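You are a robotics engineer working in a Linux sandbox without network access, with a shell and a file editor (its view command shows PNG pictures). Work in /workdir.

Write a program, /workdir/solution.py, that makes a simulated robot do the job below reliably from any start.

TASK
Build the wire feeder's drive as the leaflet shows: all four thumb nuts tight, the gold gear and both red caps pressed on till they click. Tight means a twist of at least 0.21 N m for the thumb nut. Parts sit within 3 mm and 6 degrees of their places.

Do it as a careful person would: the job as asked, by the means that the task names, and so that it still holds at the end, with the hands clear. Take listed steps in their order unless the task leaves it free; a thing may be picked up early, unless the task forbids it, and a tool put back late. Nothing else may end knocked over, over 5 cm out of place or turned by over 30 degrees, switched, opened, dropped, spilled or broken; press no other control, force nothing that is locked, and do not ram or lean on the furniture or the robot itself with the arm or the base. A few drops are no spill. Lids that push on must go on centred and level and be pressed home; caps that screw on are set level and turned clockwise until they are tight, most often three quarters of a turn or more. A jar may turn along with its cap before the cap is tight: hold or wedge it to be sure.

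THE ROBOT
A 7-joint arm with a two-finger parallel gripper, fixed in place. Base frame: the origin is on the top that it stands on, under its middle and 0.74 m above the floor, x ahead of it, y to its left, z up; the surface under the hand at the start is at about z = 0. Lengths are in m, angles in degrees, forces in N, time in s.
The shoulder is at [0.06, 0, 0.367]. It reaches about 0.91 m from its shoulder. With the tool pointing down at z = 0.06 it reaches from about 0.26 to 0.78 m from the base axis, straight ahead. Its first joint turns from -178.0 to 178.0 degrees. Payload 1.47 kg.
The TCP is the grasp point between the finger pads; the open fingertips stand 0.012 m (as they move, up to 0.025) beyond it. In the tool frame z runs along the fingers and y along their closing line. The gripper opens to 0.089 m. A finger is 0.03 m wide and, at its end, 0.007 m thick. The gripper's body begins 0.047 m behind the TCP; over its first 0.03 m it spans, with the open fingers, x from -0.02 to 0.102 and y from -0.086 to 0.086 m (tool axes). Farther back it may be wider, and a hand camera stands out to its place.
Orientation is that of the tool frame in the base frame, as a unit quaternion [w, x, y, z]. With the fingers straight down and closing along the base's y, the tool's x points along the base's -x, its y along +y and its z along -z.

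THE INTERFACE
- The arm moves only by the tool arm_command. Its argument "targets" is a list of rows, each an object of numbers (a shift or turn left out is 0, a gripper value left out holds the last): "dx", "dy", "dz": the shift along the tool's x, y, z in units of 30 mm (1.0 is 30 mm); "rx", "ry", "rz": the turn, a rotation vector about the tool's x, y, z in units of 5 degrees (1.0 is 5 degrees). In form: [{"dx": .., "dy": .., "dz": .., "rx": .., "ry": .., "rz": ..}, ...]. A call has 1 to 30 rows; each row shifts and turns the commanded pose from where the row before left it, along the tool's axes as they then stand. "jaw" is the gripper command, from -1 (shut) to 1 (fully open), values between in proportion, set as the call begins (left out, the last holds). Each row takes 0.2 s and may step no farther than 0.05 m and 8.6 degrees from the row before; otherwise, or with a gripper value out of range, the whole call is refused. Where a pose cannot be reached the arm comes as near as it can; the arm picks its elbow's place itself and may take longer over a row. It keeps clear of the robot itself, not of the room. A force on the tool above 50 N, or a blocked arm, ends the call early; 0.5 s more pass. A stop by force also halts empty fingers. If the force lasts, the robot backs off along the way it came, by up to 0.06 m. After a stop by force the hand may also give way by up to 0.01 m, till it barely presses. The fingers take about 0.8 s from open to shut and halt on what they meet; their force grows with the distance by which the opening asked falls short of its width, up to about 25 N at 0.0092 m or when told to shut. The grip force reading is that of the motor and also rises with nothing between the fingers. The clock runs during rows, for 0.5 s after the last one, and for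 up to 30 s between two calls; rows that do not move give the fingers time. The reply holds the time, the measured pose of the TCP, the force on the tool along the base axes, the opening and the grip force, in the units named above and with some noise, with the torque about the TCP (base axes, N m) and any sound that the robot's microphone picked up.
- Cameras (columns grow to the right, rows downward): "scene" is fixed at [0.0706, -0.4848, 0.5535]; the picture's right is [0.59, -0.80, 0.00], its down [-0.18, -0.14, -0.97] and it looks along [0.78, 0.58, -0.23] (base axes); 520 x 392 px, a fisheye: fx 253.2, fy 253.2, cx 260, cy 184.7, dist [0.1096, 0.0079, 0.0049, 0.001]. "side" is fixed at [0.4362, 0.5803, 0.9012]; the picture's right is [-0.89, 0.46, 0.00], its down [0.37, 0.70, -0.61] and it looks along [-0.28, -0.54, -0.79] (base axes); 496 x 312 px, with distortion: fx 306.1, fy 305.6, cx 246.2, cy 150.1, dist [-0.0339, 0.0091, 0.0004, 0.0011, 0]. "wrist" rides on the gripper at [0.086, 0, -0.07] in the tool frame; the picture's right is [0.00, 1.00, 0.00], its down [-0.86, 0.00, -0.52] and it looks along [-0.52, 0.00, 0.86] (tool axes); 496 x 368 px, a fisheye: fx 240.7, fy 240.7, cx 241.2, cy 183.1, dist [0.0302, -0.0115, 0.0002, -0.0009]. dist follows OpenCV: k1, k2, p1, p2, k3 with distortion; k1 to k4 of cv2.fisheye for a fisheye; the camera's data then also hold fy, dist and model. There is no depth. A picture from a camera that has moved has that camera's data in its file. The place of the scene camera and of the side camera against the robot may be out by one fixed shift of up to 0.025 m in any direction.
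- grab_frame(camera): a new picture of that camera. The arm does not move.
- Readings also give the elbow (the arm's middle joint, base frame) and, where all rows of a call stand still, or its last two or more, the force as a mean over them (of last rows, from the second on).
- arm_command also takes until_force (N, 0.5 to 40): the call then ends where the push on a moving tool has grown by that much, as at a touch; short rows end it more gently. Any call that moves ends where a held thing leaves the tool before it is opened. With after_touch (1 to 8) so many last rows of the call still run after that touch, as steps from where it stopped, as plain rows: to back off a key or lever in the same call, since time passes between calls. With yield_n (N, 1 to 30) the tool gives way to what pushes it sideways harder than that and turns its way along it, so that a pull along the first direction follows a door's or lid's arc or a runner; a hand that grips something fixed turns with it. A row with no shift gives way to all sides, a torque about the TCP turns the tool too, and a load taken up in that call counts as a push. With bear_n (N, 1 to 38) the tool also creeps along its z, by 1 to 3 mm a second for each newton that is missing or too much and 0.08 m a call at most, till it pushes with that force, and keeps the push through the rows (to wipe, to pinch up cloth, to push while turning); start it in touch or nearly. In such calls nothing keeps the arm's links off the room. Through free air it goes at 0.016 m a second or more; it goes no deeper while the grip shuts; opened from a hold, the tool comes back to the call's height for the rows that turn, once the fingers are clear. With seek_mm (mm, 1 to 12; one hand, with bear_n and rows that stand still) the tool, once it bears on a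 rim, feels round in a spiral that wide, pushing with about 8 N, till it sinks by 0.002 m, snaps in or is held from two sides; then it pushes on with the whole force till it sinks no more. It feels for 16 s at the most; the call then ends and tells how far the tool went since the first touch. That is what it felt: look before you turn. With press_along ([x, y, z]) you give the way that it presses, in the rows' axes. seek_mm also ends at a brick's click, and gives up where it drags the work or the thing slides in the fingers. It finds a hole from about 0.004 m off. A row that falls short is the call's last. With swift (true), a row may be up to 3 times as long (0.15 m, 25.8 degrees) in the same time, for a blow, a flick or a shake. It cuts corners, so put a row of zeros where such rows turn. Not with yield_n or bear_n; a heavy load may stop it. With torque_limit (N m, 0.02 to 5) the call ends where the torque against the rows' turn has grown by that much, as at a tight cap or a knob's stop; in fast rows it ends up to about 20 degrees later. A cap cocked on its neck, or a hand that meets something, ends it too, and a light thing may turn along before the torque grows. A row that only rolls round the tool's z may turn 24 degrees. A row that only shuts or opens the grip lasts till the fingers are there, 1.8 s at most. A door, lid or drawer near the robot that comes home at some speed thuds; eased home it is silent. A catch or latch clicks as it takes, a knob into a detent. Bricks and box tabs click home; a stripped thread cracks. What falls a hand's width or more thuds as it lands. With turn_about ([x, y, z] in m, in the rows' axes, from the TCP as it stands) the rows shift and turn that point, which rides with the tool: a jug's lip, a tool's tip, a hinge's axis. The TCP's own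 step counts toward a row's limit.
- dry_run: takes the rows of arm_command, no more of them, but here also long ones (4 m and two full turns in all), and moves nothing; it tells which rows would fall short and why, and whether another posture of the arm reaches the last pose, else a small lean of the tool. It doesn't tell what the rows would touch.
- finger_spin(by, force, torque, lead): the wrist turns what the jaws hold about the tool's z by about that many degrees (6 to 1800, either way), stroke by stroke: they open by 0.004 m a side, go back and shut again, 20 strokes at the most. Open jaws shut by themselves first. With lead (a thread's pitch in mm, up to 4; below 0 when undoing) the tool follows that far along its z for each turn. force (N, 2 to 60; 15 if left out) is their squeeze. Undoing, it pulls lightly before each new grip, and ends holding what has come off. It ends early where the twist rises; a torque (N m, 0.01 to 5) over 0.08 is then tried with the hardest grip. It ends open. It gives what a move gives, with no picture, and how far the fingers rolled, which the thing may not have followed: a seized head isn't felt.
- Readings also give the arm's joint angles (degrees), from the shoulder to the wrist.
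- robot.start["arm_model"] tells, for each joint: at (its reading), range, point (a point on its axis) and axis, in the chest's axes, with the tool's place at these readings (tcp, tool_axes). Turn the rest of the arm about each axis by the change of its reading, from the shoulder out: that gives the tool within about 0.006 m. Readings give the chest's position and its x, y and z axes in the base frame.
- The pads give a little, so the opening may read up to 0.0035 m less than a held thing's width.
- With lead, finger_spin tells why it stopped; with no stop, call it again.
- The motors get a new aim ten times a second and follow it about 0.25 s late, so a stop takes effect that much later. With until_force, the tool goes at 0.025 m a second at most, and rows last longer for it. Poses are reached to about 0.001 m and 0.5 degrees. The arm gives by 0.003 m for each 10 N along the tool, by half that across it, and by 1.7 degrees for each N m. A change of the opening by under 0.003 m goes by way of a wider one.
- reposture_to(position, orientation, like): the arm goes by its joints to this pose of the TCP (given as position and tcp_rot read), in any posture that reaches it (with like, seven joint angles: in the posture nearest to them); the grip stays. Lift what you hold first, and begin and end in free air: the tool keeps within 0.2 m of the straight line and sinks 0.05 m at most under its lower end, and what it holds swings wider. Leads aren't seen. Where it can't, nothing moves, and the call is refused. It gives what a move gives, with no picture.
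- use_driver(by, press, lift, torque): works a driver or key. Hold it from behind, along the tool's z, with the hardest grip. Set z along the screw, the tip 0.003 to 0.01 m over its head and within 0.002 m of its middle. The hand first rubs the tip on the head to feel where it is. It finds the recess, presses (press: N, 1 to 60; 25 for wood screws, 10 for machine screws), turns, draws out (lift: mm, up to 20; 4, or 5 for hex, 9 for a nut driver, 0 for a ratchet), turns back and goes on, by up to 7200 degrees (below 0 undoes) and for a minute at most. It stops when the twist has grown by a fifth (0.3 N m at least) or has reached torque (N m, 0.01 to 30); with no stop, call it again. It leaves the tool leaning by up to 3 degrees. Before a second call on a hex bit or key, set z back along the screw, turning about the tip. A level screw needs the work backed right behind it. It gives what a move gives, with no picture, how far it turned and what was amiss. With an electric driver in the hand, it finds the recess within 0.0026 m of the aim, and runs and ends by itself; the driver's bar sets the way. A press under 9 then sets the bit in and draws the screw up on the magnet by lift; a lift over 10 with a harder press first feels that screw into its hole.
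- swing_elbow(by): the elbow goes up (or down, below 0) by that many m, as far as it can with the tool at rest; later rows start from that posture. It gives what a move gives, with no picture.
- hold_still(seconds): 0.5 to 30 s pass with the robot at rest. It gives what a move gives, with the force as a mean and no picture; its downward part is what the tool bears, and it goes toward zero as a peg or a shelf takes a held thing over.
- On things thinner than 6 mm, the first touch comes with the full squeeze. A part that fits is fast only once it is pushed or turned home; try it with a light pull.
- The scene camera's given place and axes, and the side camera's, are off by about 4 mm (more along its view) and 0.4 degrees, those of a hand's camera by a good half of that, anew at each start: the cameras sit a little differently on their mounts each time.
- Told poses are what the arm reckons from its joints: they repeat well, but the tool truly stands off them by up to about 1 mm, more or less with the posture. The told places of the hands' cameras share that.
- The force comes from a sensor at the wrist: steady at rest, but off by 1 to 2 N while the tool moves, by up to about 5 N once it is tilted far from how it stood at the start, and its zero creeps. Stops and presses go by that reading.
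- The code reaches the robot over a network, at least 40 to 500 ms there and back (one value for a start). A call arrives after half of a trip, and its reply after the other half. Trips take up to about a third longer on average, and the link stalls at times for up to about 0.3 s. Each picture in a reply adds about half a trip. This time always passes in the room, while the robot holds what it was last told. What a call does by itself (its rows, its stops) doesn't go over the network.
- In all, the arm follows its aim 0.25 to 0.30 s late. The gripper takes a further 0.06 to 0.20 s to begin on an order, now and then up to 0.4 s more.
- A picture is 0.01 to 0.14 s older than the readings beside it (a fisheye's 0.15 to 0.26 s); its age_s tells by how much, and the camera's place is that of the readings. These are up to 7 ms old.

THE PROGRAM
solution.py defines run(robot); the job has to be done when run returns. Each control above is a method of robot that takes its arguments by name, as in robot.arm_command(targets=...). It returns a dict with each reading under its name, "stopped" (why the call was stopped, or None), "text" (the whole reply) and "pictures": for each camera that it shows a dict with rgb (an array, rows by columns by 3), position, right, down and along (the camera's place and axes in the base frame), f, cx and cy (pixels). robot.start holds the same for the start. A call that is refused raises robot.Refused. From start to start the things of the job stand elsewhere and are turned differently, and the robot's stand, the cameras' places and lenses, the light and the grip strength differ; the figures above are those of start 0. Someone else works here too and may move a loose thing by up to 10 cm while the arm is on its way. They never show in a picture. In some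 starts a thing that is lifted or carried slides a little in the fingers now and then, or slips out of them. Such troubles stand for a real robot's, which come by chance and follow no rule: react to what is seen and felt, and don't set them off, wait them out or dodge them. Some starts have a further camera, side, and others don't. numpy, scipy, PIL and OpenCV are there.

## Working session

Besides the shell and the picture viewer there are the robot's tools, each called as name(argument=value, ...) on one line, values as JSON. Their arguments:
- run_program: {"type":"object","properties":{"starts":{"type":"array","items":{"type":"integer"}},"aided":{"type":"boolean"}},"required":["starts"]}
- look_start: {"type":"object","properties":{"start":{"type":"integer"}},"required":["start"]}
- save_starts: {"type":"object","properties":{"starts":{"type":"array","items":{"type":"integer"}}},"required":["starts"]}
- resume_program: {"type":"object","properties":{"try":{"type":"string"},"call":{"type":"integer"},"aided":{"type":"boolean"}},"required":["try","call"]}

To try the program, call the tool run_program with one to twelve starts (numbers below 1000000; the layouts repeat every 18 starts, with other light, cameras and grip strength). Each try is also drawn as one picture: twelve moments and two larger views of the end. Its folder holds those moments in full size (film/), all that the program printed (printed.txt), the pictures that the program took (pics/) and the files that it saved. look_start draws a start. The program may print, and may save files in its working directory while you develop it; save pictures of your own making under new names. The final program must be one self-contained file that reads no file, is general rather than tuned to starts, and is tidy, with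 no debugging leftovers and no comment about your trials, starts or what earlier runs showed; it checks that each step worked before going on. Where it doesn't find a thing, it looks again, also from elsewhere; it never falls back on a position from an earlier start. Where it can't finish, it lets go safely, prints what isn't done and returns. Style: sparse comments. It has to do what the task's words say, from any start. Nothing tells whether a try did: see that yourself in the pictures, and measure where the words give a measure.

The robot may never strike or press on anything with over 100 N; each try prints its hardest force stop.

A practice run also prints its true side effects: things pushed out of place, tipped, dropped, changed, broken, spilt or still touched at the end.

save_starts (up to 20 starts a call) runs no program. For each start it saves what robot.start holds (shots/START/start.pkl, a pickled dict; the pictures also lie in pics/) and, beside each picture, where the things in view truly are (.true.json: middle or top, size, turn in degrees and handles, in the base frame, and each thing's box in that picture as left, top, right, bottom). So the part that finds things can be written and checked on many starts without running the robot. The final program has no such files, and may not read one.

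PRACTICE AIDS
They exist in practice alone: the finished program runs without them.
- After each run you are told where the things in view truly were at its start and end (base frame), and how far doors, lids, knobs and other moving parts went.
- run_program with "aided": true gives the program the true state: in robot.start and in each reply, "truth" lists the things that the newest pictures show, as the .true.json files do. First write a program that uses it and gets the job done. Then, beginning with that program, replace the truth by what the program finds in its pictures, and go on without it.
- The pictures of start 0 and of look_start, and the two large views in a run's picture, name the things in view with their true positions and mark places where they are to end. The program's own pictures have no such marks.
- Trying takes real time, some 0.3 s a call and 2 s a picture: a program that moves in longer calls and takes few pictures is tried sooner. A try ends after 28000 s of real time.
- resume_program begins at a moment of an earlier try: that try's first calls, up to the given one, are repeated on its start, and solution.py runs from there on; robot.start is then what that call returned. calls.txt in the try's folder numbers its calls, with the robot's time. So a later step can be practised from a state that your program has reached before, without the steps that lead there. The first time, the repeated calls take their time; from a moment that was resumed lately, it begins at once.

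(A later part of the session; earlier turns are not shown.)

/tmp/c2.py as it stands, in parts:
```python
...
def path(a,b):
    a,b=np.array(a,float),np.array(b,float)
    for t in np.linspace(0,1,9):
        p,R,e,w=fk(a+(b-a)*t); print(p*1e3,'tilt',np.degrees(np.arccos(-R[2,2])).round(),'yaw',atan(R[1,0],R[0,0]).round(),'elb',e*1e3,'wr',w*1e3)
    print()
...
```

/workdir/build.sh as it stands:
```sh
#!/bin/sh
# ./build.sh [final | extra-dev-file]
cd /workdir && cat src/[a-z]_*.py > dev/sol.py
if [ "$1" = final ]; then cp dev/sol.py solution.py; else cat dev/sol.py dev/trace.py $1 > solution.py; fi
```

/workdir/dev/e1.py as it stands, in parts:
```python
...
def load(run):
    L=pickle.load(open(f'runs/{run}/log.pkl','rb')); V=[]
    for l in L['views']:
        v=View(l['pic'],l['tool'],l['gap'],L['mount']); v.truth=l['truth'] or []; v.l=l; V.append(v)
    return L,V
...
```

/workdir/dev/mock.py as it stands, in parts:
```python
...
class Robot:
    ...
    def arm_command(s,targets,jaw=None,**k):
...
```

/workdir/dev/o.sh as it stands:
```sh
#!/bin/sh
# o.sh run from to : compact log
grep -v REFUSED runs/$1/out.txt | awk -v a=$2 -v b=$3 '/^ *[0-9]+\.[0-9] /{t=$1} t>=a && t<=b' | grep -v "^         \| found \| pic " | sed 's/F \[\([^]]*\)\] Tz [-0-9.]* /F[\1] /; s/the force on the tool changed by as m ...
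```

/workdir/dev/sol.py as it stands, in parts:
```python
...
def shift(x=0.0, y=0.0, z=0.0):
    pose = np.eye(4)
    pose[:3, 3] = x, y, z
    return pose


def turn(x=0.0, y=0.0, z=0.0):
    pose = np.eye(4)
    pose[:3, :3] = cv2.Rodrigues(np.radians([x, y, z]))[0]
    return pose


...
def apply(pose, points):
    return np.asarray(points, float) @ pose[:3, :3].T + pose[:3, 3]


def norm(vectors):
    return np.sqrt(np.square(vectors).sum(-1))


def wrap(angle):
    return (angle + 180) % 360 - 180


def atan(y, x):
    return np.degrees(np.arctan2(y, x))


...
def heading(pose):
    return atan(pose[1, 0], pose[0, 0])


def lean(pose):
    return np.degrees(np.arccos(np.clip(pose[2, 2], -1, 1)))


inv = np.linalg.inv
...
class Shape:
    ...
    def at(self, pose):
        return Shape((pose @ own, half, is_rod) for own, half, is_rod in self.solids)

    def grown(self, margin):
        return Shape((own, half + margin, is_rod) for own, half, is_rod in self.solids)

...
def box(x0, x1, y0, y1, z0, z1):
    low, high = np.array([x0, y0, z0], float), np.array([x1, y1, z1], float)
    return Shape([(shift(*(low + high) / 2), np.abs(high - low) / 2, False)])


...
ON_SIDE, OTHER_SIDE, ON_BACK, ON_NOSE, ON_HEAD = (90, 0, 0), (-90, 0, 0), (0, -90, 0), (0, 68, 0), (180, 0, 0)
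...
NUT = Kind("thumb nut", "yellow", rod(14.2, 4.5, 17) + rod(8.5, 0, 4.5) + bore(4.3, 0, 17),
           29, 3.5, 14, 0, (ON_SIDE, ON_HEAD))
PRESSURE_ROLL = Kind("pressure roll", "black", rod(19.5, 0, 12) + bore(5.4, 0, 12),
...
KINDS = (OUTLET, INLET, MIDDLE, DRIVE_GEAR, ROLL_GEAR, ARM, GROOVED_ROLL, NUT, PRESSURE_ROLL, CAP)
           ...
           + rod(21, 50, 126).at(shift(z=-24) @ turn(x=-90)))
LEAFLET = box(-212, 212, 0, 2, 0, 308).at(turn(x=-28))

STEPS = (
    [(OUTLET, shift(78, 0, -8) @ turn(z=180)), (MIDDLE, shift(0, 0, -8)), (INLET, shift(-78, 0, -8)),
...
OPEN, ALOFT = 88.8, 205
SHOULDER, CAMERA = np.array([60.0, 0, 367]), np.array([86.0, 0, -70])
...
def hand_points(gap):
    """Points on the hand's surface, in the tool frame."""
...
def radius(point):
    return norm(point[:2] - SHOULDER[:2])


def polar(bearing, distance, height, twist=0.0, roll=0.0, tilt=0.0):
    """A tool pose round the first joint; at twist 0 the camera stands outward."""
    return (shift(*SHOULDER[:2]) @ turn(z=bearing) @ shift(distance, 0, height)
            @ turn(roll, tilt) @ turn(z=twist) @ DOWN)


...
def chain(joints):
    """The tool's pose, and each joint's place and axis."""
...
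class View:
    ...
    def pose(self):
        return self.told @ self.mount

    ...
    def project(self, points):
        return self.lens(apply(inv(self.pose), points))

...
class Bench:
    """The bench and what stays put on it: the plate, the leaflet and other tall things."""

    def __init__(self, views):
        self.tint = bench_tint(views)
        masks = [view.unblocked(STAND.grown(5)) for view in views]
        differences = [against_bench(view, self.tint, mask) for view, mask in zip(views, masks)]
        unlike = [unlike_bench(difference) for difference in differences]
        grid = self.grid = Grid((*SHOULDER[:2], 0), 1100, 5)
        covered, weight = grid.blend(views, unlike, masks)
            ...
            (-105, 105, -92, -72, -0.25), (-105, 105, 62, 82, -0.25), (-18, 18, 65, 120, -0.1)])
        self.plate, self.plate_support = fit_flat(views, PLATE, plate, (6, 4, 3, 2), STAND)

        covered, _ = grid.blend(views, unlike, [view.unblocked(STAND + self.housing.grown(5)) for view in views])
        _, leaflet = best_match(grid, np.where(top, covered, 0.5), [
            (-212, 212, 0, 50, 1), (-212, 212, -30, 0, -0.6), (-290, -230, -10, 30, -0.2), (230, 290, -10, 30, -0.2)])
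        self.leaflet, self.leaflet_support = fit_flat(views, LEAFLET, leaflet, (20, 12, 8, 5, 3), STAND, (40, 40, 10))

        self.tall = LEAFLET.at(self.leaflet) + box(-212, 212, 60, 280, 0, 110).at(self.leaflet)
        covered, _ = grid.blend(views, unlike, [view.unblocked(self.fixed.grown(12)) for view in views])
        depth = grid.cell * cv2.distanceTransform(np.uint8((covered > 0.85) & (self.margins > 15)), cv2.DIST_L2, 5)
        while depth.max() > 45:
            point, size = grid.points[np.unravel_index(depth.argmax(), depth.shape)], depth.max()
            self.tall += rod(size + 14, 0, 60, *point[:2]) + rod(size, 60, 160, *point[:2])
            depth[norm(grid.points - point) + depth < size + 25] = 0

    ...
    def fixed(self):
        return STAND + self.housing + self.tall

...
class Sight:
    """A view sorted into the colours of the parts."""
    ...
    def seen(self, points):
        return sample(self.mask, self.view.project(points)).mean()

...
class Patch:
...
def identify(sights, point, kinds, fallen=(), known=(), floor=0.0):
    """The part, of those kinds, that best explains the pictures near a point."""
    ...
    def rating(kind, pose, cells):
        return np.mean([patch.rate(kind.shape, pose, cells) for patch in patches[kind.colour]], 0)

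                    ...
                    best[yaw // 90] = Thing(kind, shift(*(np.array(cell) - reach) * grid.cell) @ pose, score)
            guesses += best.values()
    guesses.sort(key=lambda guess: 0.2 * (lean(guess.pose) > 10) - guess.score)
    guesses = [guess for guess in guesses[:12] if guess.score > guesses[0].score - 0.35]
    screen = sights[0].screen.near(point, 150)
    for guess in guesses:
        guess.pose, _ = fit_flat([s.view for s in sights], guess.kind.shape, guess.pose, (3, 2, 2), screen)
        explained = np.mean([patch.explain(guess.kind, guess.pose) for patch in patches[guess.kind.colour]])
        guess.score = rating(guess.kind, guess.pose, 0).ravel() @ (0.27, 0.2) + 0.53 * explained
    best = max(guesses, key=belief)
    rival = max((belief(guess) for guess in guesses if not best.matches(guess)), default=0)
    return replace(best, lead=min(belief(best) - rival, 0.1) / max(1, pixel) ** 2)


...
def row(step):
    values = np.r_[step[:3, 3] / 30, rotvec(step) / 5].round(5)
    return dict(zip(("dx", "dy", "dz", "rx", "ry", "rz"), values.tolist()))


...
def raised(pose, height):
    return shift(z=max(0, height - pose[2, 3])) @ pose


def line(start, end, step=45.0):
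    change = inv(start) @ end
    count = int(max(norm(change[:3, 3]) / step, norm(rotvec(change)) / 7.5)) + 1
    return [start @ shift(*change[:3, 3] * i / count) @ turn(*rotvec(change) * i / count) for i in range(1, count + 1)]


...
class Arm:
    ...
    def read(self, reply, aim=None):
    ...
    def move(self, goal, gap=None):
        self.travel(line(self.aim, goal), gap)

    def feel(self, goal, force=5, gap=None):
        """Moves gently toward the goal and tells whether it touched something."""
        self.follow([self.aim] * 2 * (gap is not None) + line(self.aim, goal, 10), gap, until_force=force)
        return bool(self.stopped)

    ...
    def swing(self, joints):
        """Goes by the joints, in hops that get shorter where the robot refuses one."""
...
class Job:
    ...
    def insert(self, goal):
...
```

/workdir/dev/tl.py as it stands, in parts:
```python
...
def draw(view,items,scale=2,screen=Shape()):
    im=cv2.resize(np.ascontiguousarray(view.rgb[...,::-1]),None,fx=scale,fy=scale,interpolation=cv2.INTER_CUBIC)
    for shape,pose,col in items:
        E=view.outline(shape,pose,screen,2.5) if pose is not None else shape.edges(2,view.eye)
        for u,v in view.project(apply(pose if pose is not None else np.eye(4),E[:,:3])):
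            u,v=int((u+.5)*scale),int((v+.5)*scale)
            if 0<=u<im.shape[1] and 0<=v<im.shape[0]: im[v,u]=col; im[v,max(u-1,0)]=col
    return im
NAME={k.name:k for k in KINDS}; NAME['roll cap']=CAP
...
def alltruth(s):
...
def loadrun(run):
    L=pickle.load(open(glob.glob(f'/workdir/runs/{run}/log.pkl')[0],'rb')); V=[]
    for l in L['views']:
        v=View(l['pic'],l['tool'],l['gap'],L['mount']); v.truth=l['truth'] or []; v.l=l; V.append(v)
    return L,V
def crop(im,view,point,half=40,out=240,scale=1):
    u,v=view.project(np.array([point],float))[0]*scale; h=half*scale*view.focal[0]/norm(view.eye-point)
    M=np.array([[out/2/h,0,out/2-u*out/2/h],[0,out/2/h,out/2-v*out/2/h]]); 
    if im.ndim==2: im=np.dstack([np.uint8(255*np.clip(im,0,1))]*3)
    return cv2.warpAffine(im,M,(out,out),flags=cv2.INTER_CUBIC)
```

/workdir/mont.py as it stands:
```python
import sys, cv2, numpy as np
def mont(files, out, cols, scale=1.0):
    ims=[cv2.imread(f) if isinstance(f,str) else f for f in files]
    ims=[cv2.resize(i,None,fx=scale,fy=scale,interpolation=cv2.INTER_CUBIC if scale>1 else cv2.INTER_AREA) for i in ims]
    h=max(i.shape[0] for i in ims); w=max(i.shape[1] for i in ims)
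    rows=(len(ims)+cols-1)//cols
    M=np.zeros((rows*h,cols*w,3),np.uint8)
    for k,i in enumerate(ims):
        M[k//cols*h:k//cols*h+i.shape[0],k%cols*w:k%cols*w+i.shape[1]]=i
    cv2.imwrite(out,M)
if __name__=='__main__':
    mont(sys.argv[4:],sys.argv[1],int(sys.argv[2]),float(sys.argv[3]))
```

View /workdir/runs/023_start6/film.png

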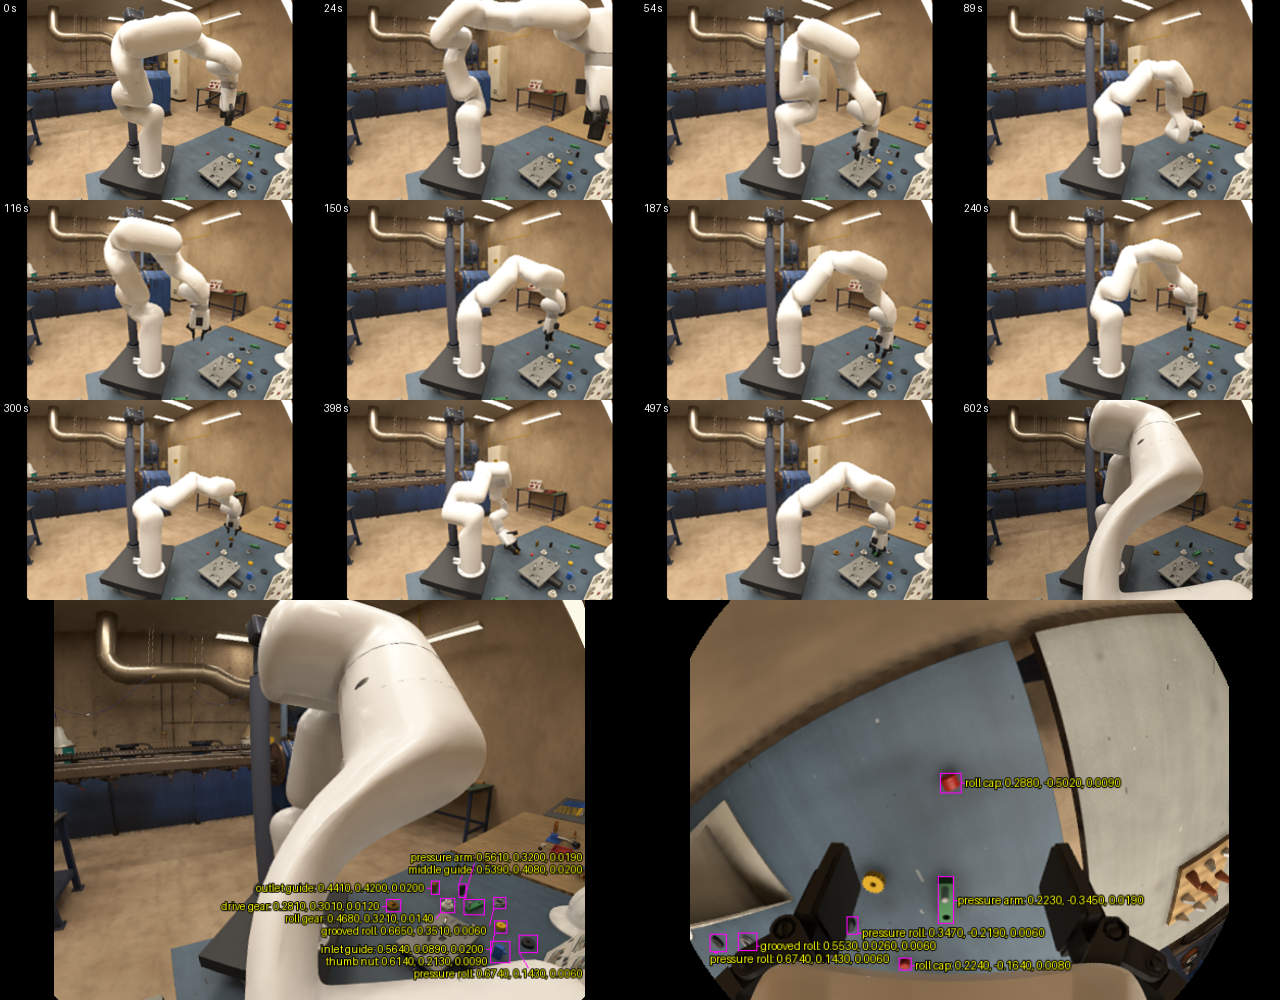

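```bash
cd /workdir && cat > dev/s3.py <<'E'
from tl import *
import os
for s in sorted(map(int,os.listdir('shots'))):
    d=pickle.load(open(f'shots/{s}/start.pkl','rb'))
    print(s,[(k,(1000*np.array(p['position'])).round().tolist(),round(radius(1000*np.array(p['position'])))) for k,p in d['pictures'].items() if k!='wrist'])
d=pickle.load(open(f'shots/6/start.pkl','rb')); c=1000*np.array(d['pictures']['scene']['position'])
for q in ([-46,45,-22,85,10,68,-18],[-47,43,-20,92,11,57,-24],[-56,45,-17,85,19,65,-30]):
    P,pl,ax=chain(q); print(P[:3,3],pl[3],pl[4],pl[6],norm(pl[3:]-c))
E
python3 dev/s3.py; grep "#349\|#353" runs/023_start6/out.txt
```

```text
0 [('scene', [71.0, -485.0, 554.0], 485), ('side', [436.0, 580.0, 901.0], 692)]
1 [('scene', [58.0, -501.0, 695.0], 502), ('side', [494.0, 760.0, 735.0], 875)]
2 [('scene', [224.0, -475.0, 552.0], 503), ('side', [600.0, 547.0, 981.0], 769)]
3 [('scene', [404.0, 475.0, 554.0], 586), ('side', [547.0, 820.0, 671.0], 954)]
4 [('scene', [389.0, 499.0, 696.0], 598), ('side', [527.0, 1027.0, 1121.0], 1129)]
5 [('scene', [239.0, -640.0, 704.0], 665), ('side', [-103.0, 958.0, 851.0], 972)]
6 [('scene', [214.0, -475.0, 555.0], 499), ('side', [314.0, 771.0, 971.0], 812)]
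7 [('scene', [415.0, -488.0, 542.0], 603), ('side', [4.0, 820.0, 836.0], 822)]
8 [('scene', [218.0, -482.0, 541.0], 507), ('side', [814.0, 934.0, 815.0], 1200)]
9 [('scene', [211.0, -481.0, 703.0], 504), ('side', [462.0, 633.0, 696.0], 749)]
10 [('scene', [220.0, -476.0, 708.0], 503), ('side', [601.0, 687.0, 700.0], 874)]
11 [('scene', [404.0, -494.0, 694.0], 602), ('side', [-116.0, 859.0, 767.0], 877)]
12 [('scene', [226.0, 502.0, 534.0], 529), ('side', [-176.0, 1054.0, 740.0], 1080)]
13 [('scene', [412.0, 488.0, 700.0], 602), ('side', [827.0, 1018.0, 826.0], 1275)]
14 [('scene', [44.0, -625.0, 553.0], 626), ('side', [400.0, 661.0, 671.0], 743)]
15 [('scene', [48.0, 484.0, 539.0], 484), ('side', [975.0, -66.0, 838.0], 917)]
16 [('scene', [51.0, -635.0, 538.0], 635), ('side', [663.0, 716.0, 698.0], 936)]
17 [('scene', [213.0, 500.0, 694.0], 523), ('side', [50.0, 785.0, 820.0], 785)]
18 [('scene', [384.0, 642.0, 540.0], 719), ('side', [-102.0, 595.0, 887.0], 617)]
25 [('scene', [396.0, -474.0, 556.0], 581), ('side', [-30.0, 763.0, 885.0], 769)]
36 [('scene', [224.0, -474.0, 555.0], 502), ('side', [-136.0, 764.0, 671.0], 788)]
43 [('scene', [410.0, 636.0, 700.0], 725), ('side', [-330.0, 774.0, 688.0], 867)]
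100 [('scene', [54.0, -475.0, 551.0], 475), ('side', [482.0, 581.0, 881.0], 718)]
101 [('scene', [385.0, 630.0, 552.0], 709), ('side', [-96.0, 899.0, 726.0], 913)]
1000 [('scene', [385.0, 494.0, 539.0], 591), ('side', [490.0, 726.0, 1223.0], 844)]
1001 [('scene', [384.0, 643.0, 540.0], 720), ('side', [247.0, -416.0, 954.0], 456)]
5003 [('scene', [216.0, -482.0, 701.0], 507), ('side', [-203.0, 688.0, 817.0], 736)]
77777 [('scene', [226.0, 626.0, 552.0], 647), ('side', [18.0, 838.0, 747.0], 839)]
[ 301.87 -509.49  140.35] [ 213.68 -187.46  539.76] [ 328.46 -486.67  396.2 ] [ 301.87 -509.49  140.35] [287.85 196.17 196.17 425.29]
[ 304.   -513.93  119.93] [ 207.76 -184.78  547.64] [ 313.62 -471.32  374.45] [ 304.   -513.93  119.93] [290.28 206.29 206.29 446.01]
[ 287.55 -531.47  131.09] [ 182.98 -209.78  538.68] [ 270.71 -514.7   388.23] [ 287.55 -531.47  131.09] [267.42 180.62 180.62 433.97]
 574.8 #349 arm 7 rz-24 {'jaw': -0.33} [ 297.3 -510.3  135.9] F [-0.4, 1.4, -0.1] Tz 0.09 gap 38.4/0.3 [-46, 45, -22, 85, 10, 68, -18] row 6: the force on the tool passed its limit at   
 580.3 #353 arm 6 rz-24 {'jaw': -0.33} [ 302.2 -514.9  120.9] F [0.0, -0.8, -0.3] Tz -0.04 gap 29.6/0.1 [-47, 43, -20, 92, 11, 57, -24] row 6: the force on the tool passed its limit at   
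```

```bash
cd /workdir && cat > dev/t6.py <<'E'
def DEV(job):
    arm = job.arm; r = arm.robot
    arm.move(raised(arm.aim, 350), OPEN)
    q = np.array([-42, 24, -25, 116, 17, 34, -12.]); arm.swing(q)
    goal = polar(-65, 558, 31, 23, -12, 28) @ shift(z=-50)
    arm.feel(goal, 5, 29)
    r.grab_frame(camera='wrist')
    for c in ('scene', 'side'): r._r.grab_frame(camera=c)
    arm.move(chain(q)[0], OPEN)
    poses = line(arm.aim, goal, 22)
    o = r.arm_command(targets=[row(inv(a) @ b) for a, b in zip([arm.aim] + poses, poses)], jaw=-0.33)
    print(o['text'][:600])
E
./build.sh dev/t6.py
```

```text
(no output)
```

run_program(starts=[6], aided=true)

```text
start 6: the program ran to its end; ended at 13 s after 10 calls; force stops 1, the hardest at 50 N; side effects: none; picture: runs/024_start6/film.png
truly, at the start (base frame, m): inlet guide middle [0.564, 0.089, 0.02], turned -48.0 degrees; middle guide middle [0.695, 0.291, 0.02], turned 140.0 degrees; outlet guide middle [0.149, -0.255, 0.02], turned 19.0 degrees; roll gear middle [0.508, 0.282, 0.014], turned -165.0 degrees; grooved roll middle [0.661, 0.349, 0.006], turned 107.0 degrees; pressure arm middle [0.732, 0.415, 0.019], turned -25.0 degrees; pressure roll middle [0.674, 0.143, 0.006], turned -21.0 degrees; roll gear middle [0.443, -0.017, 0.014], turned 2.0 degrees; grooved roll middle [0.553, 0.026, 0.006], turned 9.0 degrees; pressure arm middle [0.208, -0.074, 0.019], turned 16.0 degrees; pressure roll middle [0.347, -0.219, 0.006], turned -18.0 degrees; drive gear middle [0.575, 0.521, 0.012], turned -125.0 degrees; roll cap middle [0.358, 0.304, 0.008], turned 104.0 degrees; thumb nut middle [0.543, 0.232, 0.009], turned 146.0 degrees; thumb nut middle [0.614, 0.213, 0.009],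 turned -132.0 degrees; roll cap middle [0.224, -0.164, 0.008], turned -140.0 degrees
truly, at the end (base frame, m): inlet guide middle [0.564, 0.089, 0.02], turned -48.0 degrees; middle guide middle [0.695, 0.291, 0.02], turned 140.0 degrees; outlet guide middle [0.149, -0.255, 0.02], turned 19.0 degrees; roll gear middle [0.508, 0.282, 0.014], turned -165.0 degrees; grooved roll middle [0.661, 0.349, 0.006], turned 107.0 degrees; pressure arm middle [0.732, 0.415, 0.019], turned -25.0 degrees; pressure roll middle [0.674, 0.143, 0.006], turned -21.0 degrees; roll gear middle [0.443, -0.017, 0.014], turned 2.0 degrees; grooved roll middle [0.553, 0.026, 0.006], turned 9.0 degrees; pressure arm middle [0.208, -0.074, 0.019], turned 16.0 degrees; pressure roll middle [0.347, -0.219, 0.006], turned -18.0 degrees; drive gear middle [0.575, 0.521, 0.012], turned -125.0 degrees; roll cap middle [0.358, 0.304, 0.008], turned 104.0 degrees; thumb nut middle [0.543, 0.232, 0.009], turned 146.0 degrees; thumb nut middle [0.614, 0.213, 0.009], turned -132.0 degrees; roll cap middle [0.224, -0.164, 0.008], turned -140.0 degrees
time_s: 13.4
position: [0.2982, -0.5169, 0.1285]
tcp_rot: [-0.024, 0.885, -0.454, -0.097]
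force: [-0.8, 1.5, 0.1]
wrist_torque: [-0.12, -0.08, 0.08]
finger_gap: 0.0425
gripper_force: 0.1
joint angles: [-46.3, 43.3, -22.1, 90.3, 12.1, 59.9, -16.9]
elbow: [0.2091, -0.185, 0.547]
joints allow a turn about the tool's z of: [210.0, -190.0]
chest position: [0.0001, 0.0, 0.367]
chest axes: [[1.0, 0.0, 0.0], [0.0, 1.0, 0.0], [0.0, 0.0, 1.0]]
stops so far: 1, the hardest at 50 N
stopped in row 5: the force on the tool passed its limit at 50 N (the readings are from after the stop); the commanded pose i
sim 13 s, real 7 s, 8 calls
```

```bash
cd /workdir && dev/o.sh 024_start6 0 100; ls runs/024_start6/pics
```

```text
 0.9 #1 arm 1 rz0 {'jaw': 1.0} [388.2 140.9 350.4] F[0.1,-0.2,0.0] gap 88.7/0.1 [73,-32,-42,134,-22,72,-137] 
 2.7 #2 rep 0 rz0 [487.5 -28.8 331. ] F[-0.3,0.2,-0.2] gap 88.7/0.0 [33,-13,-35,128,-8,59,-96] 
 4.4 #3 rep 0 rz0 [ 476.5 -278.2 274.9] F[0.1,0.2,-0.3] gap 88.7/0.2 [-4,6,-31,122,4,47,-53] 
 6.0 #4 rep 0 rz0 [ 294.1 -519.9 205. ] F[0.4,-0.4,-0.1] gap 88.7/0.0 [-42,23,-25,115,17,34,-12] 
 10.2 #5 arm 16 rz-24 {'until_force': 5,'jaw': -0.35} [ 303.2 -520.3 148.9] F[-0.7,1.8,0.7] gap 28.9/0.0 [-46,39,-22,95,13,55,-17] row 9: touch 
 11.9 #7 arm 3 rz11 {'jaw': 1.0} [ 286.8 -509.9 184.4] F[0.3,-0.1,-0.2] gap 88.4/0.1 [-42,24,-25,116,17,34,-12] 
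 13.4 #8 arm 7 rz-24 {'jaw': -0.33} [ 298.2 -516.9 128.5] F[-0.8,1.5,0.1] gap 42.5/0.1 [-46,43,-22,90,12,60,-17] row 5: the force on the tool passed its limit at 
000_scene.json
000_scene.png
000_side.json
000_side.png
000_wrist.json
000_wrist.png
007_wrist.json
007_wrist.png
008_scene.json
008_scene.png
009_side.json
009_side.png
```

```bash
cd /workdir && python3 -c "
import cv2,sys
sys.path.insert(0,'.')
from mont import mont
mont([cv2.resize(cv2.imread('runs/024_start6/pics/'+n),(780,588)) for n in ('008_scene.png','009_side.png')],'pics/a.png',2)"
```

```text
(no output)
```

View /workdir/pics/a.png

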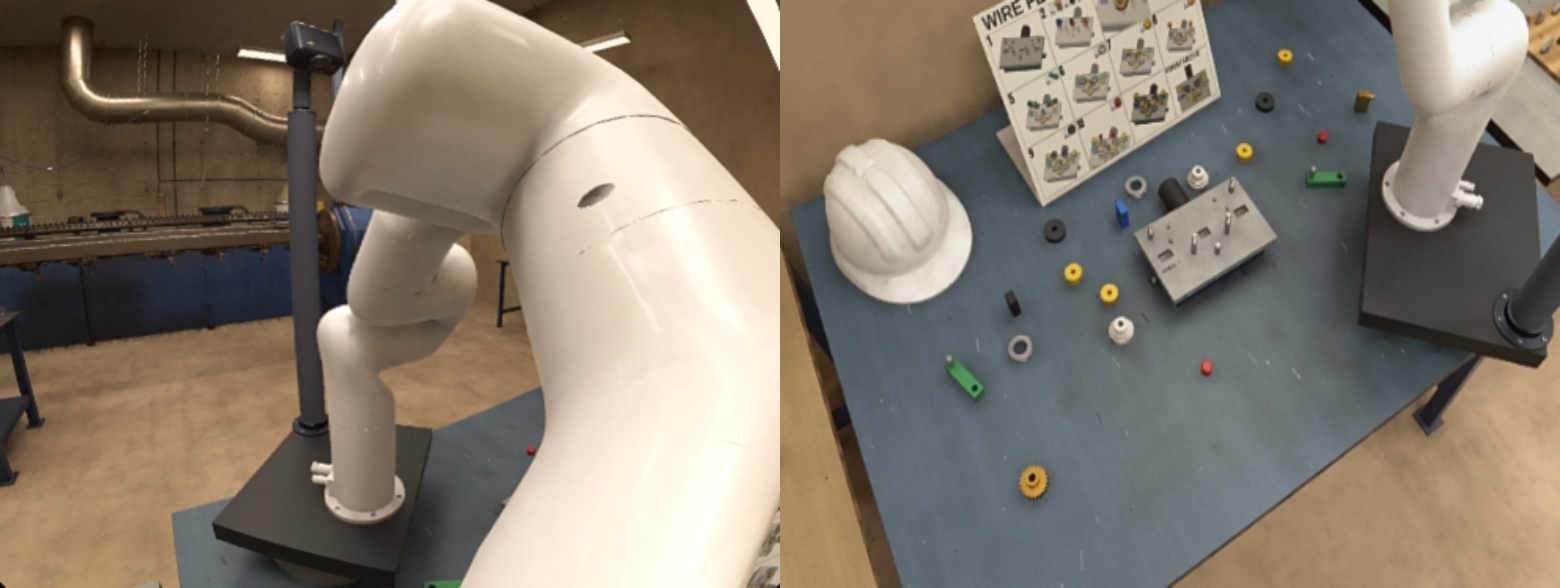

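```bash
cd /workdir && cat > dev/s4.py <<'E'
from tl import *
np.set_printoptions(precision=0)
B=pickle.load(open('dev/bench.pkl','rb'))
def rect(b):
    pts=b.grid.points[b.margins>0][:,:2].astype(np.float32)
    (x,y),(w,h),a=cv2.minAreaRect(pts); return shift(x,y)@turn(z=a),w/2,h/2
for n in range(18):
    b=B[n][0]; P,w,h=rect(b); T=alltruth(n); out=[]
    for k,d in enumerate((w,h,w,h)):
        S=P@turn(z=90*k)@shift(d); out.append((round(wrap(heading(S)-heading(b.leaflet)-90)),round(-apply(inv(S),SHOULDER)[0]),round(min(-apply(inv(S),t.middle)[0] for t in T)),round(-apply(inv(S),b.leaflet[:3,3])[0])))
        if n==6: print('   hand beyond',apply(inv(S)@chain([-46,39,-22,95,13,55,-17])[0],hand_points(29))[:,0].max().round(), apply(inv(S),chain([-46,39,-22,95,13,55,-17])[1][4])[0].round(), apply(inv(S)@chain([-46,39,-22,95,13,55,-17])[0],(0,0,-247))[0].round())
    print(n,round(2*w),round(2*h),sorted(out,key=lambda o:abs(o[0])))
E
OPENBLAS_NUM_THREADS=1 python3 dev/s4.py; python3 -c "
import cv2,sys
sys.path.insert(0,'.')
from mont import mont
import glob
mont([cv2.resize(cv2.imread(glob.glob(f'shots/{n}/pics/*scene.png')[0]),(312,235)) for n in range(18)],'pics/a.png',6)"
```

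```text
0 1250 845 [(-3, 665, 328, 252), (87, 640, 235, 670), (-93, 610, 245, 580), (177, 180, 176, 593)]
1 1259 845 [(-3, 682, 254, 244), (87, 753, 176, 621), (-93, 506, 284, 637), (177, 163, 140, 601)]
2 1255 852 [(4, 689, 250, 234), (-86, 403, 174, 676), (94, 852, 170, 579), (-176, 163, 194, 618)]
3 1259 852 [(3, 587, 272, 226), (-87, 456, 255, 664), (93, 803, 226, 594), (-177, 265, 241, 627)]
4 1265 845 [(-1, 670, 301, 225), (89, 750, 168, 572), (-91, 515, 194, 693), (179, 175, 198, 620)]
5 835 1200 [(-2, 660, 245, 229), (88, 990, 234, 597), (-92, 210, 181, 603), (178, 175, 102, 606)]
   hand beyond -1087.0 -1110.0 -1145.0
   hand beyond -696.0 -712.0 -779.0
   hand beyond -47.0 -145.0 -110.0
   hand beyond 32.0 -136.0 -69.0
6 1255 849 [(-4, 636, 279, 231), (86, 951, 182, 626), (-94, 304, 187, 629), (176, 212, 208, 617)]
7 1260 845 [(-4, 665, 207, 224), (86, 745, 226, 619), (-94, 515, 175, 641), (176, 180, 191, 621)]
8 1262 845 [(4, 686, 270, 237), (-86, 559, 221, 625), (94, 704, 256, 638), (-176, 159, 139, 608)]
9 1255 841 [(-1, 682, 236, 235), (89, 647, 164, 620), (-91, 608, 127, 635), (179, 159, 200, 607)]
10 1248 838 [(-3, 679, 310, 213), (87, 746, 224, 656), (-93, 502, 187, 592), (177, 159, 173, 625)]
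11 1260 845 [(-5, 670, 249, 246), (85, 845, 291, 712), (-95, 415, 186, 548), (175, 175, 144, 599)]
12 1260 845 [(-1, 670, 267, 210), (89, 945, 195, 687), (-91, 315, 185, 573), (179, 175, 196, 635)]
13 1259 849 [(4, 686, 235, 223), (-86, 456, 194, 630), (94, 803, 158, 629), (-176, 163, 201, 626)]
14 1252 845 [(-2, 682, 215, 215), (88, 700, 200, 612), (-92, 552, 215, 640), (178, 163, 152, 630)]
15 1245 840 [(-5, 725, 295, 230), (85, 295, 292, 719), (-95, 950, 296, 526), (175, 115, 220, 610)]
16 1262 845 [(-3, 686, 282, 219), (87, 757, 223, 598), (-93, 506, 158, 664), (177, 159, 201, 626)]
17 1260 840 [(2, 665, 276, 238), (-88, 515, 171, 554), (92, 745, 215, 706), (-178, 175, 201, 602)]
```

View /workdir/pics/a.png

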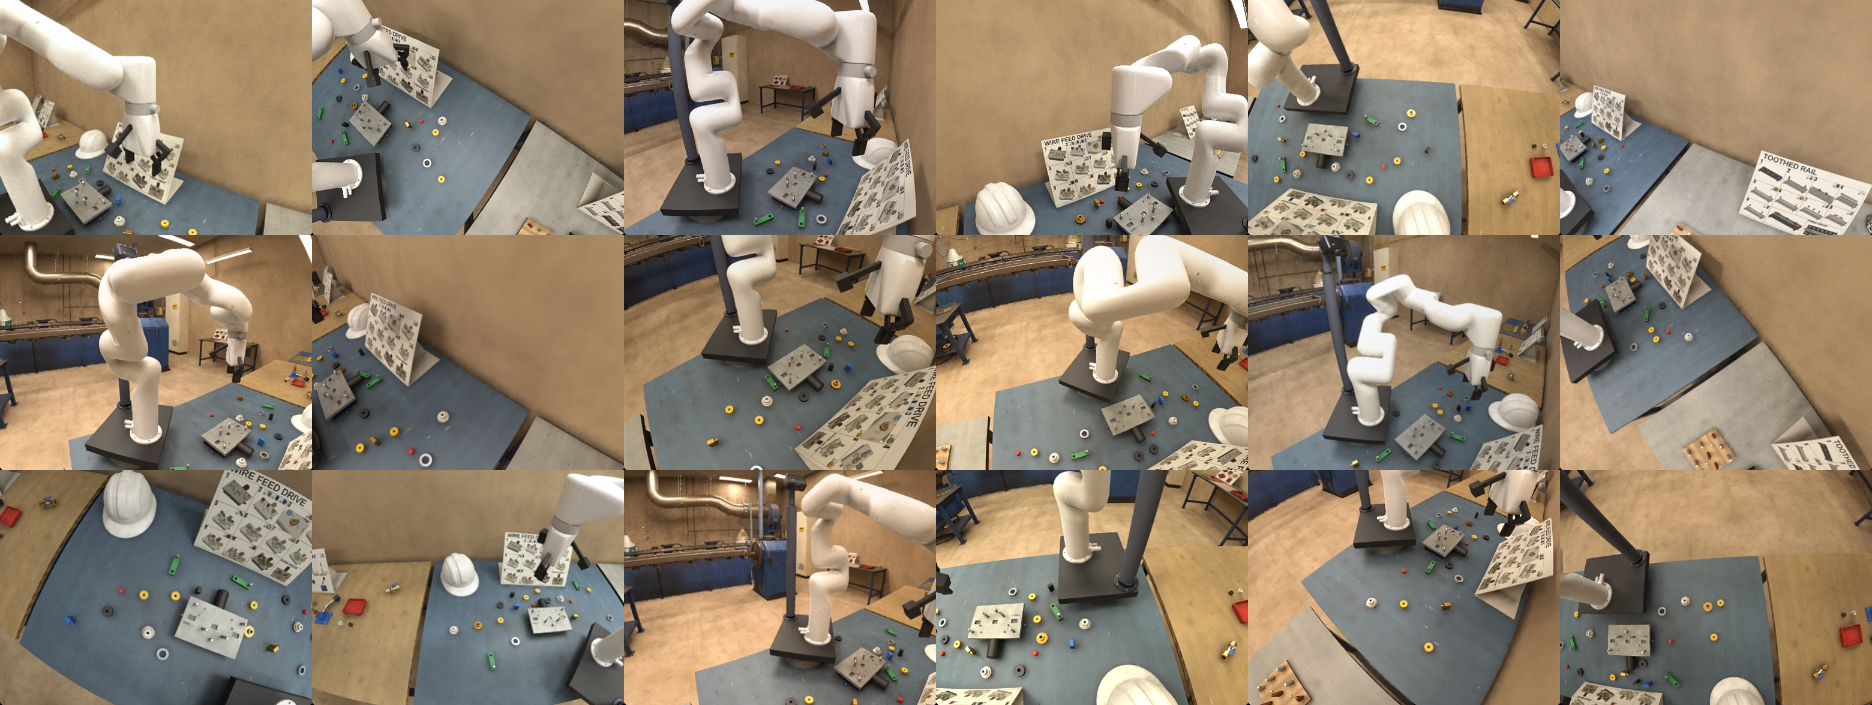

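```bash
cd /workdir && python3 - <<'E'
p='src/e_scene.py'; s=open(p).read()
s=s.replace('''        self.tall = LEAFLET.at(self.leaflet) + box(-212, 212, 60, 280, 0, 110).at(self.leaflet)
''','''        centre, size, angle = cv2.minAreaRect(np.float32(grid.points[top > 0, :2]))
        wall = max((shift(*centre) @ turn(z=angle + 90 * k) @ shift(size[k % 2] / 2) for k in range(4)),
                   key=lambda rim: rim[:3, 0] @ self.leaflet[:3, 1])
        self.tall = (LEAFLET + LEAFLET_PROP).at(self.leaflet) + box(10, 300, -999, 999, 0, 999).at(wall)
''').replace("the plate, the leaflet and other tall things","the plate, the leaflet, the wall behind it and other tall things")
open(p,'w').write(s)
p='src/b_parts.py'; s=open(p).read()
s=s.replace('''.at(turn(x=-28))
''','''.at(turn(x=-28))
LEAFLET_PROP = box(-212, 212, 60, 280, 0, 110)
''').replace("29, 3.5, 14, 0, (ON_SIDE, ON_HEAD))","29, 3.5, 14, 0, ((38, 0, 0), ON_SIDE, ON_HEAD))")
open(p,'w').write(s)
E
./build.sh; cat > dev/s5.py <<'E'
from tl import *
import sol,inspect
# s5.py run x y kind pics... : all guesses
L,V=loadrun(sys.argv[1]); b=Bench(V[:9]); b.plate=L['plate']; p=np.array([float(sys.argv[2]),float(sys.argv[3]),14]); k=NAME[sys.argv[4]]
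src=inspect.getsource(identify).replace("    best = max(guesses, key=belief)","    G[:]=guesses\n    best = max(guesses, key=belief)").replace("        guess.score = rating","        guess.d=(*rating(guess.kind, guess.pose, 0).ravel(),explained)\n        guess.score = rating"); sol.G=G=[]; exec(src,sol.__dict__); ims=[]
for i in sys.argv[5:]:
    v=V[int(i)]; s=Sight(v,b.tint,b.fixed.grown(2)); t=sol.identify([s],p,[q for q in KINDS if q.colour==k.colour],[k]); seen={}
    for g in sorted(G,key=lambda g:-g.score): seen.setdefault((g.kind.name,round(lean(g.pose)),(round(atan(g.pose[1,2],g.pose[0,2])/60) if 5<lean(g.pose)<175 else 0)),g)
    print(i,' | '.join(f'{a[0][:9]} {a[1]} {atan(g.pose[1,2],g.pose[0,2]):.0f}: {g.score:.2f} {np.round(g.d,2)}' for a,g in list(seen.items())[:4]))
    for g in list(seen.values())[:2]: ims.append(crop(draw(v,[(g.kind.shape,g.pose,(0,255,0))],4),v,p,25,200,4))
mont(ims,'pics/a.png',6)
E
OPENBLAS_NUM_THREADS=1 python3 dev/s5.py 023_start10 -45 -419 "thumb nut" 41 42 44;OPENBLAS_NUM_THREADS=1 python3 dev/s5.py 023_start6 287 -502 "red cap" 62 63;  OPENBLAS_NUM_THREADS=1 python3 dev/s5.py 023_start10 545 297 "red cap" 46 47 50 51 52 53
```

```text
41 thumb nut 38 -93: 0.82 [0.75 0.77 0.87] | thumb nut 0 0: 0.77 [0.65 0.71 0.85] | thumb nut 38 175: 0.74 [0.68 0.61 0.83] | thumb nut 38 17: 0.71 [0.57 0.62 0.82]
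42 thumb nut 38 -115: 0.82 [0.76 0.84 0.84] | thumb nut 38 -86: 0.82 [0.75 0.84 0.84] | thumb nut 0 0: 0.67 [0.74 0.65 0.64] | thumb nut 38 -178: 0.65 [0.69 0.63 0.64]
44 thumb nut 38 -92: 0.83 [0.72 0.81 0.89] | thumb nut 38 9: 0.71 [0.62 0.61 0.8 ] | thumb nut 180 -90: 0.69 [0.62 0.59 0.77] | thumb nut 38 164: 0.69 [0.58 0.62 0.77]
62 red cap 90 -42: 0.82 [0.83 0.7  0.87] | red cap 90 138: 0.78 [0.76 0.71 0.81] | red cap 0 0: 0.75 [0.75 0.74 0.75] | red cap 90 -138: 0.73 [0.73 0.63 0.77]
63 red cap 90 -41: 0.81 [0.77 0.72 0.87] | red cap 90 138: 0.77 [0.77 0.72 0.8 ] | red cap 90 -140: 0.76 [0.73 0.67 0.81] | red cap 90 51: 0.75 [0.59 0.74 0.83]
46 red cap 90 -156: 0.77 [0.77 0.68 0.81] | red cap 90 114: 0.76 [0.63 0.75 0.83] | red cap 90 17: 0.76 [0.75 0.67 0.8 ] | red cap 90 -67: 0.76 [0.71 0.7  0.81]
47 red cap 90 114: 0.67 [0.69 0.77 0.62] | red cap 90 -69: 0.65 [0.66 0.74 0.61] | red cap 90 -162: 0.64 [0.74 0.69 0.57] | red cap 0 0: 0.63 [0.7  0.72 0.56]
50 red cap 90 32: 0.80 [0.8  0.66 0.86] | red cap 90 -153: 0.79 [0.79 0.67 0.84] | red cap 0 0: 0.79 [0.78 0.72 0.81] | red cap 90 113: 0.74 [0.72 0.73 0.76]
51 red cap 90 26: 0.76 [0.86 0.76 0.7 ] | red cap 90 -66: 0.75 [0.65 0.75 0.79] | red cap 0 0: 0.74 [0.85 0.72 0.69] | red cap 90 -164: 0.74 [0.85 0.7  0.69]
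52 red cap 90 33: 0.80 [0.8  0.7  0.84] | red cap 0 0: 0.77 [0.78 0.72 0.78] | red cap 90 -145: 0.75 [0.71 0.65 0.82] | red cap 90 -61: 0.73 [0.48 0.73 0.85]
53 red cap 90 124: 0.81 [0.88 0.73 0.81] | red cap 90 -56: 0.79 [0.82 0.71 0.81] | red cap 0 0: 0.75 [0.87 0.74 0.7 ] | red cap 90 -138: 0.74 [0.84 0.73 0.7 ]
```

View /workdir/pics/a.png

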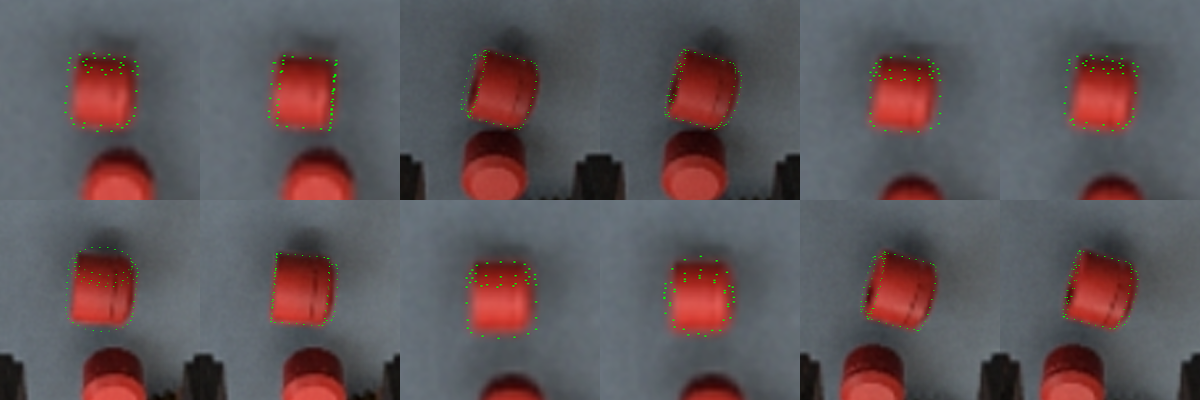

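```bash
cd /workdir && cat > dev/s6.py <<'E'
from tl import *
ims=[]
for run,i,c,yaw in (('023_start10',51,(545,297),114),('023_start10',53,(545,297),120),('023_start10',55,(541,295.4),135),('023_start6',63,(287.5,-502),-42)):
    L,V=loadrun(run); v=V[i]
    t=min((t for t in v.truth if t['name']=='roll cap'),key=lambda t:norm(1000*np.array(t['centre'][:2])-c)); print({k:t[k] for k in t if k not in('name','box')})
    x,y=np.meshgrid(np.arange(-15,15,.075),np.arange(-15,15,.075))
    im=cv2.remap(np.ascontiguousarray(v.rgb[...,::-1]),np.float32(v.project(apply(shift(*c,8.8)@turn(z=yaw),np.dstack([x,y,0*x])))),None,cv2.INTER_CUBIC)
    for k in range(-15,15,5): im[int((k+15)/.075),::6]=255; im[::6,int((k+15)/.075)]=255
    ims.append(im)
mont(ims,'pics/a.png',4)
E
OPENBLAS_NUM_THREADS=1 python3 dev/s6.py
```

```text
{'centre': [0.547, 0.298, 0.009], 'size': [0.018, 0.018, 0.015], 'yaw': -156.0, 'tilt': 90, 'foot_top_z': [-0.003, 0.021]}
{'centre': [0.546, 0.298, 0.009], 'size': [0.018, 0.018, 0.015], 'yaw': -149.0, 'tilt': 90, 'foot_top_z': [-0.003, 0.021]}
{'centre': [0.543, 0.296, 0.009], 'size': [0.018, 0.018, 0.015], 'yaw': -131.0, 'tilt': 90, 'foot_top_z': [-0.003, 0.021]}
{'centre': [0.288, -0.502, 0.009], 'size': [0.018, 0.018, 0.015], 'yaw': 49.0, 'tilt': 90, 'foot_top_z': [-0.003, 0.022]}
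```

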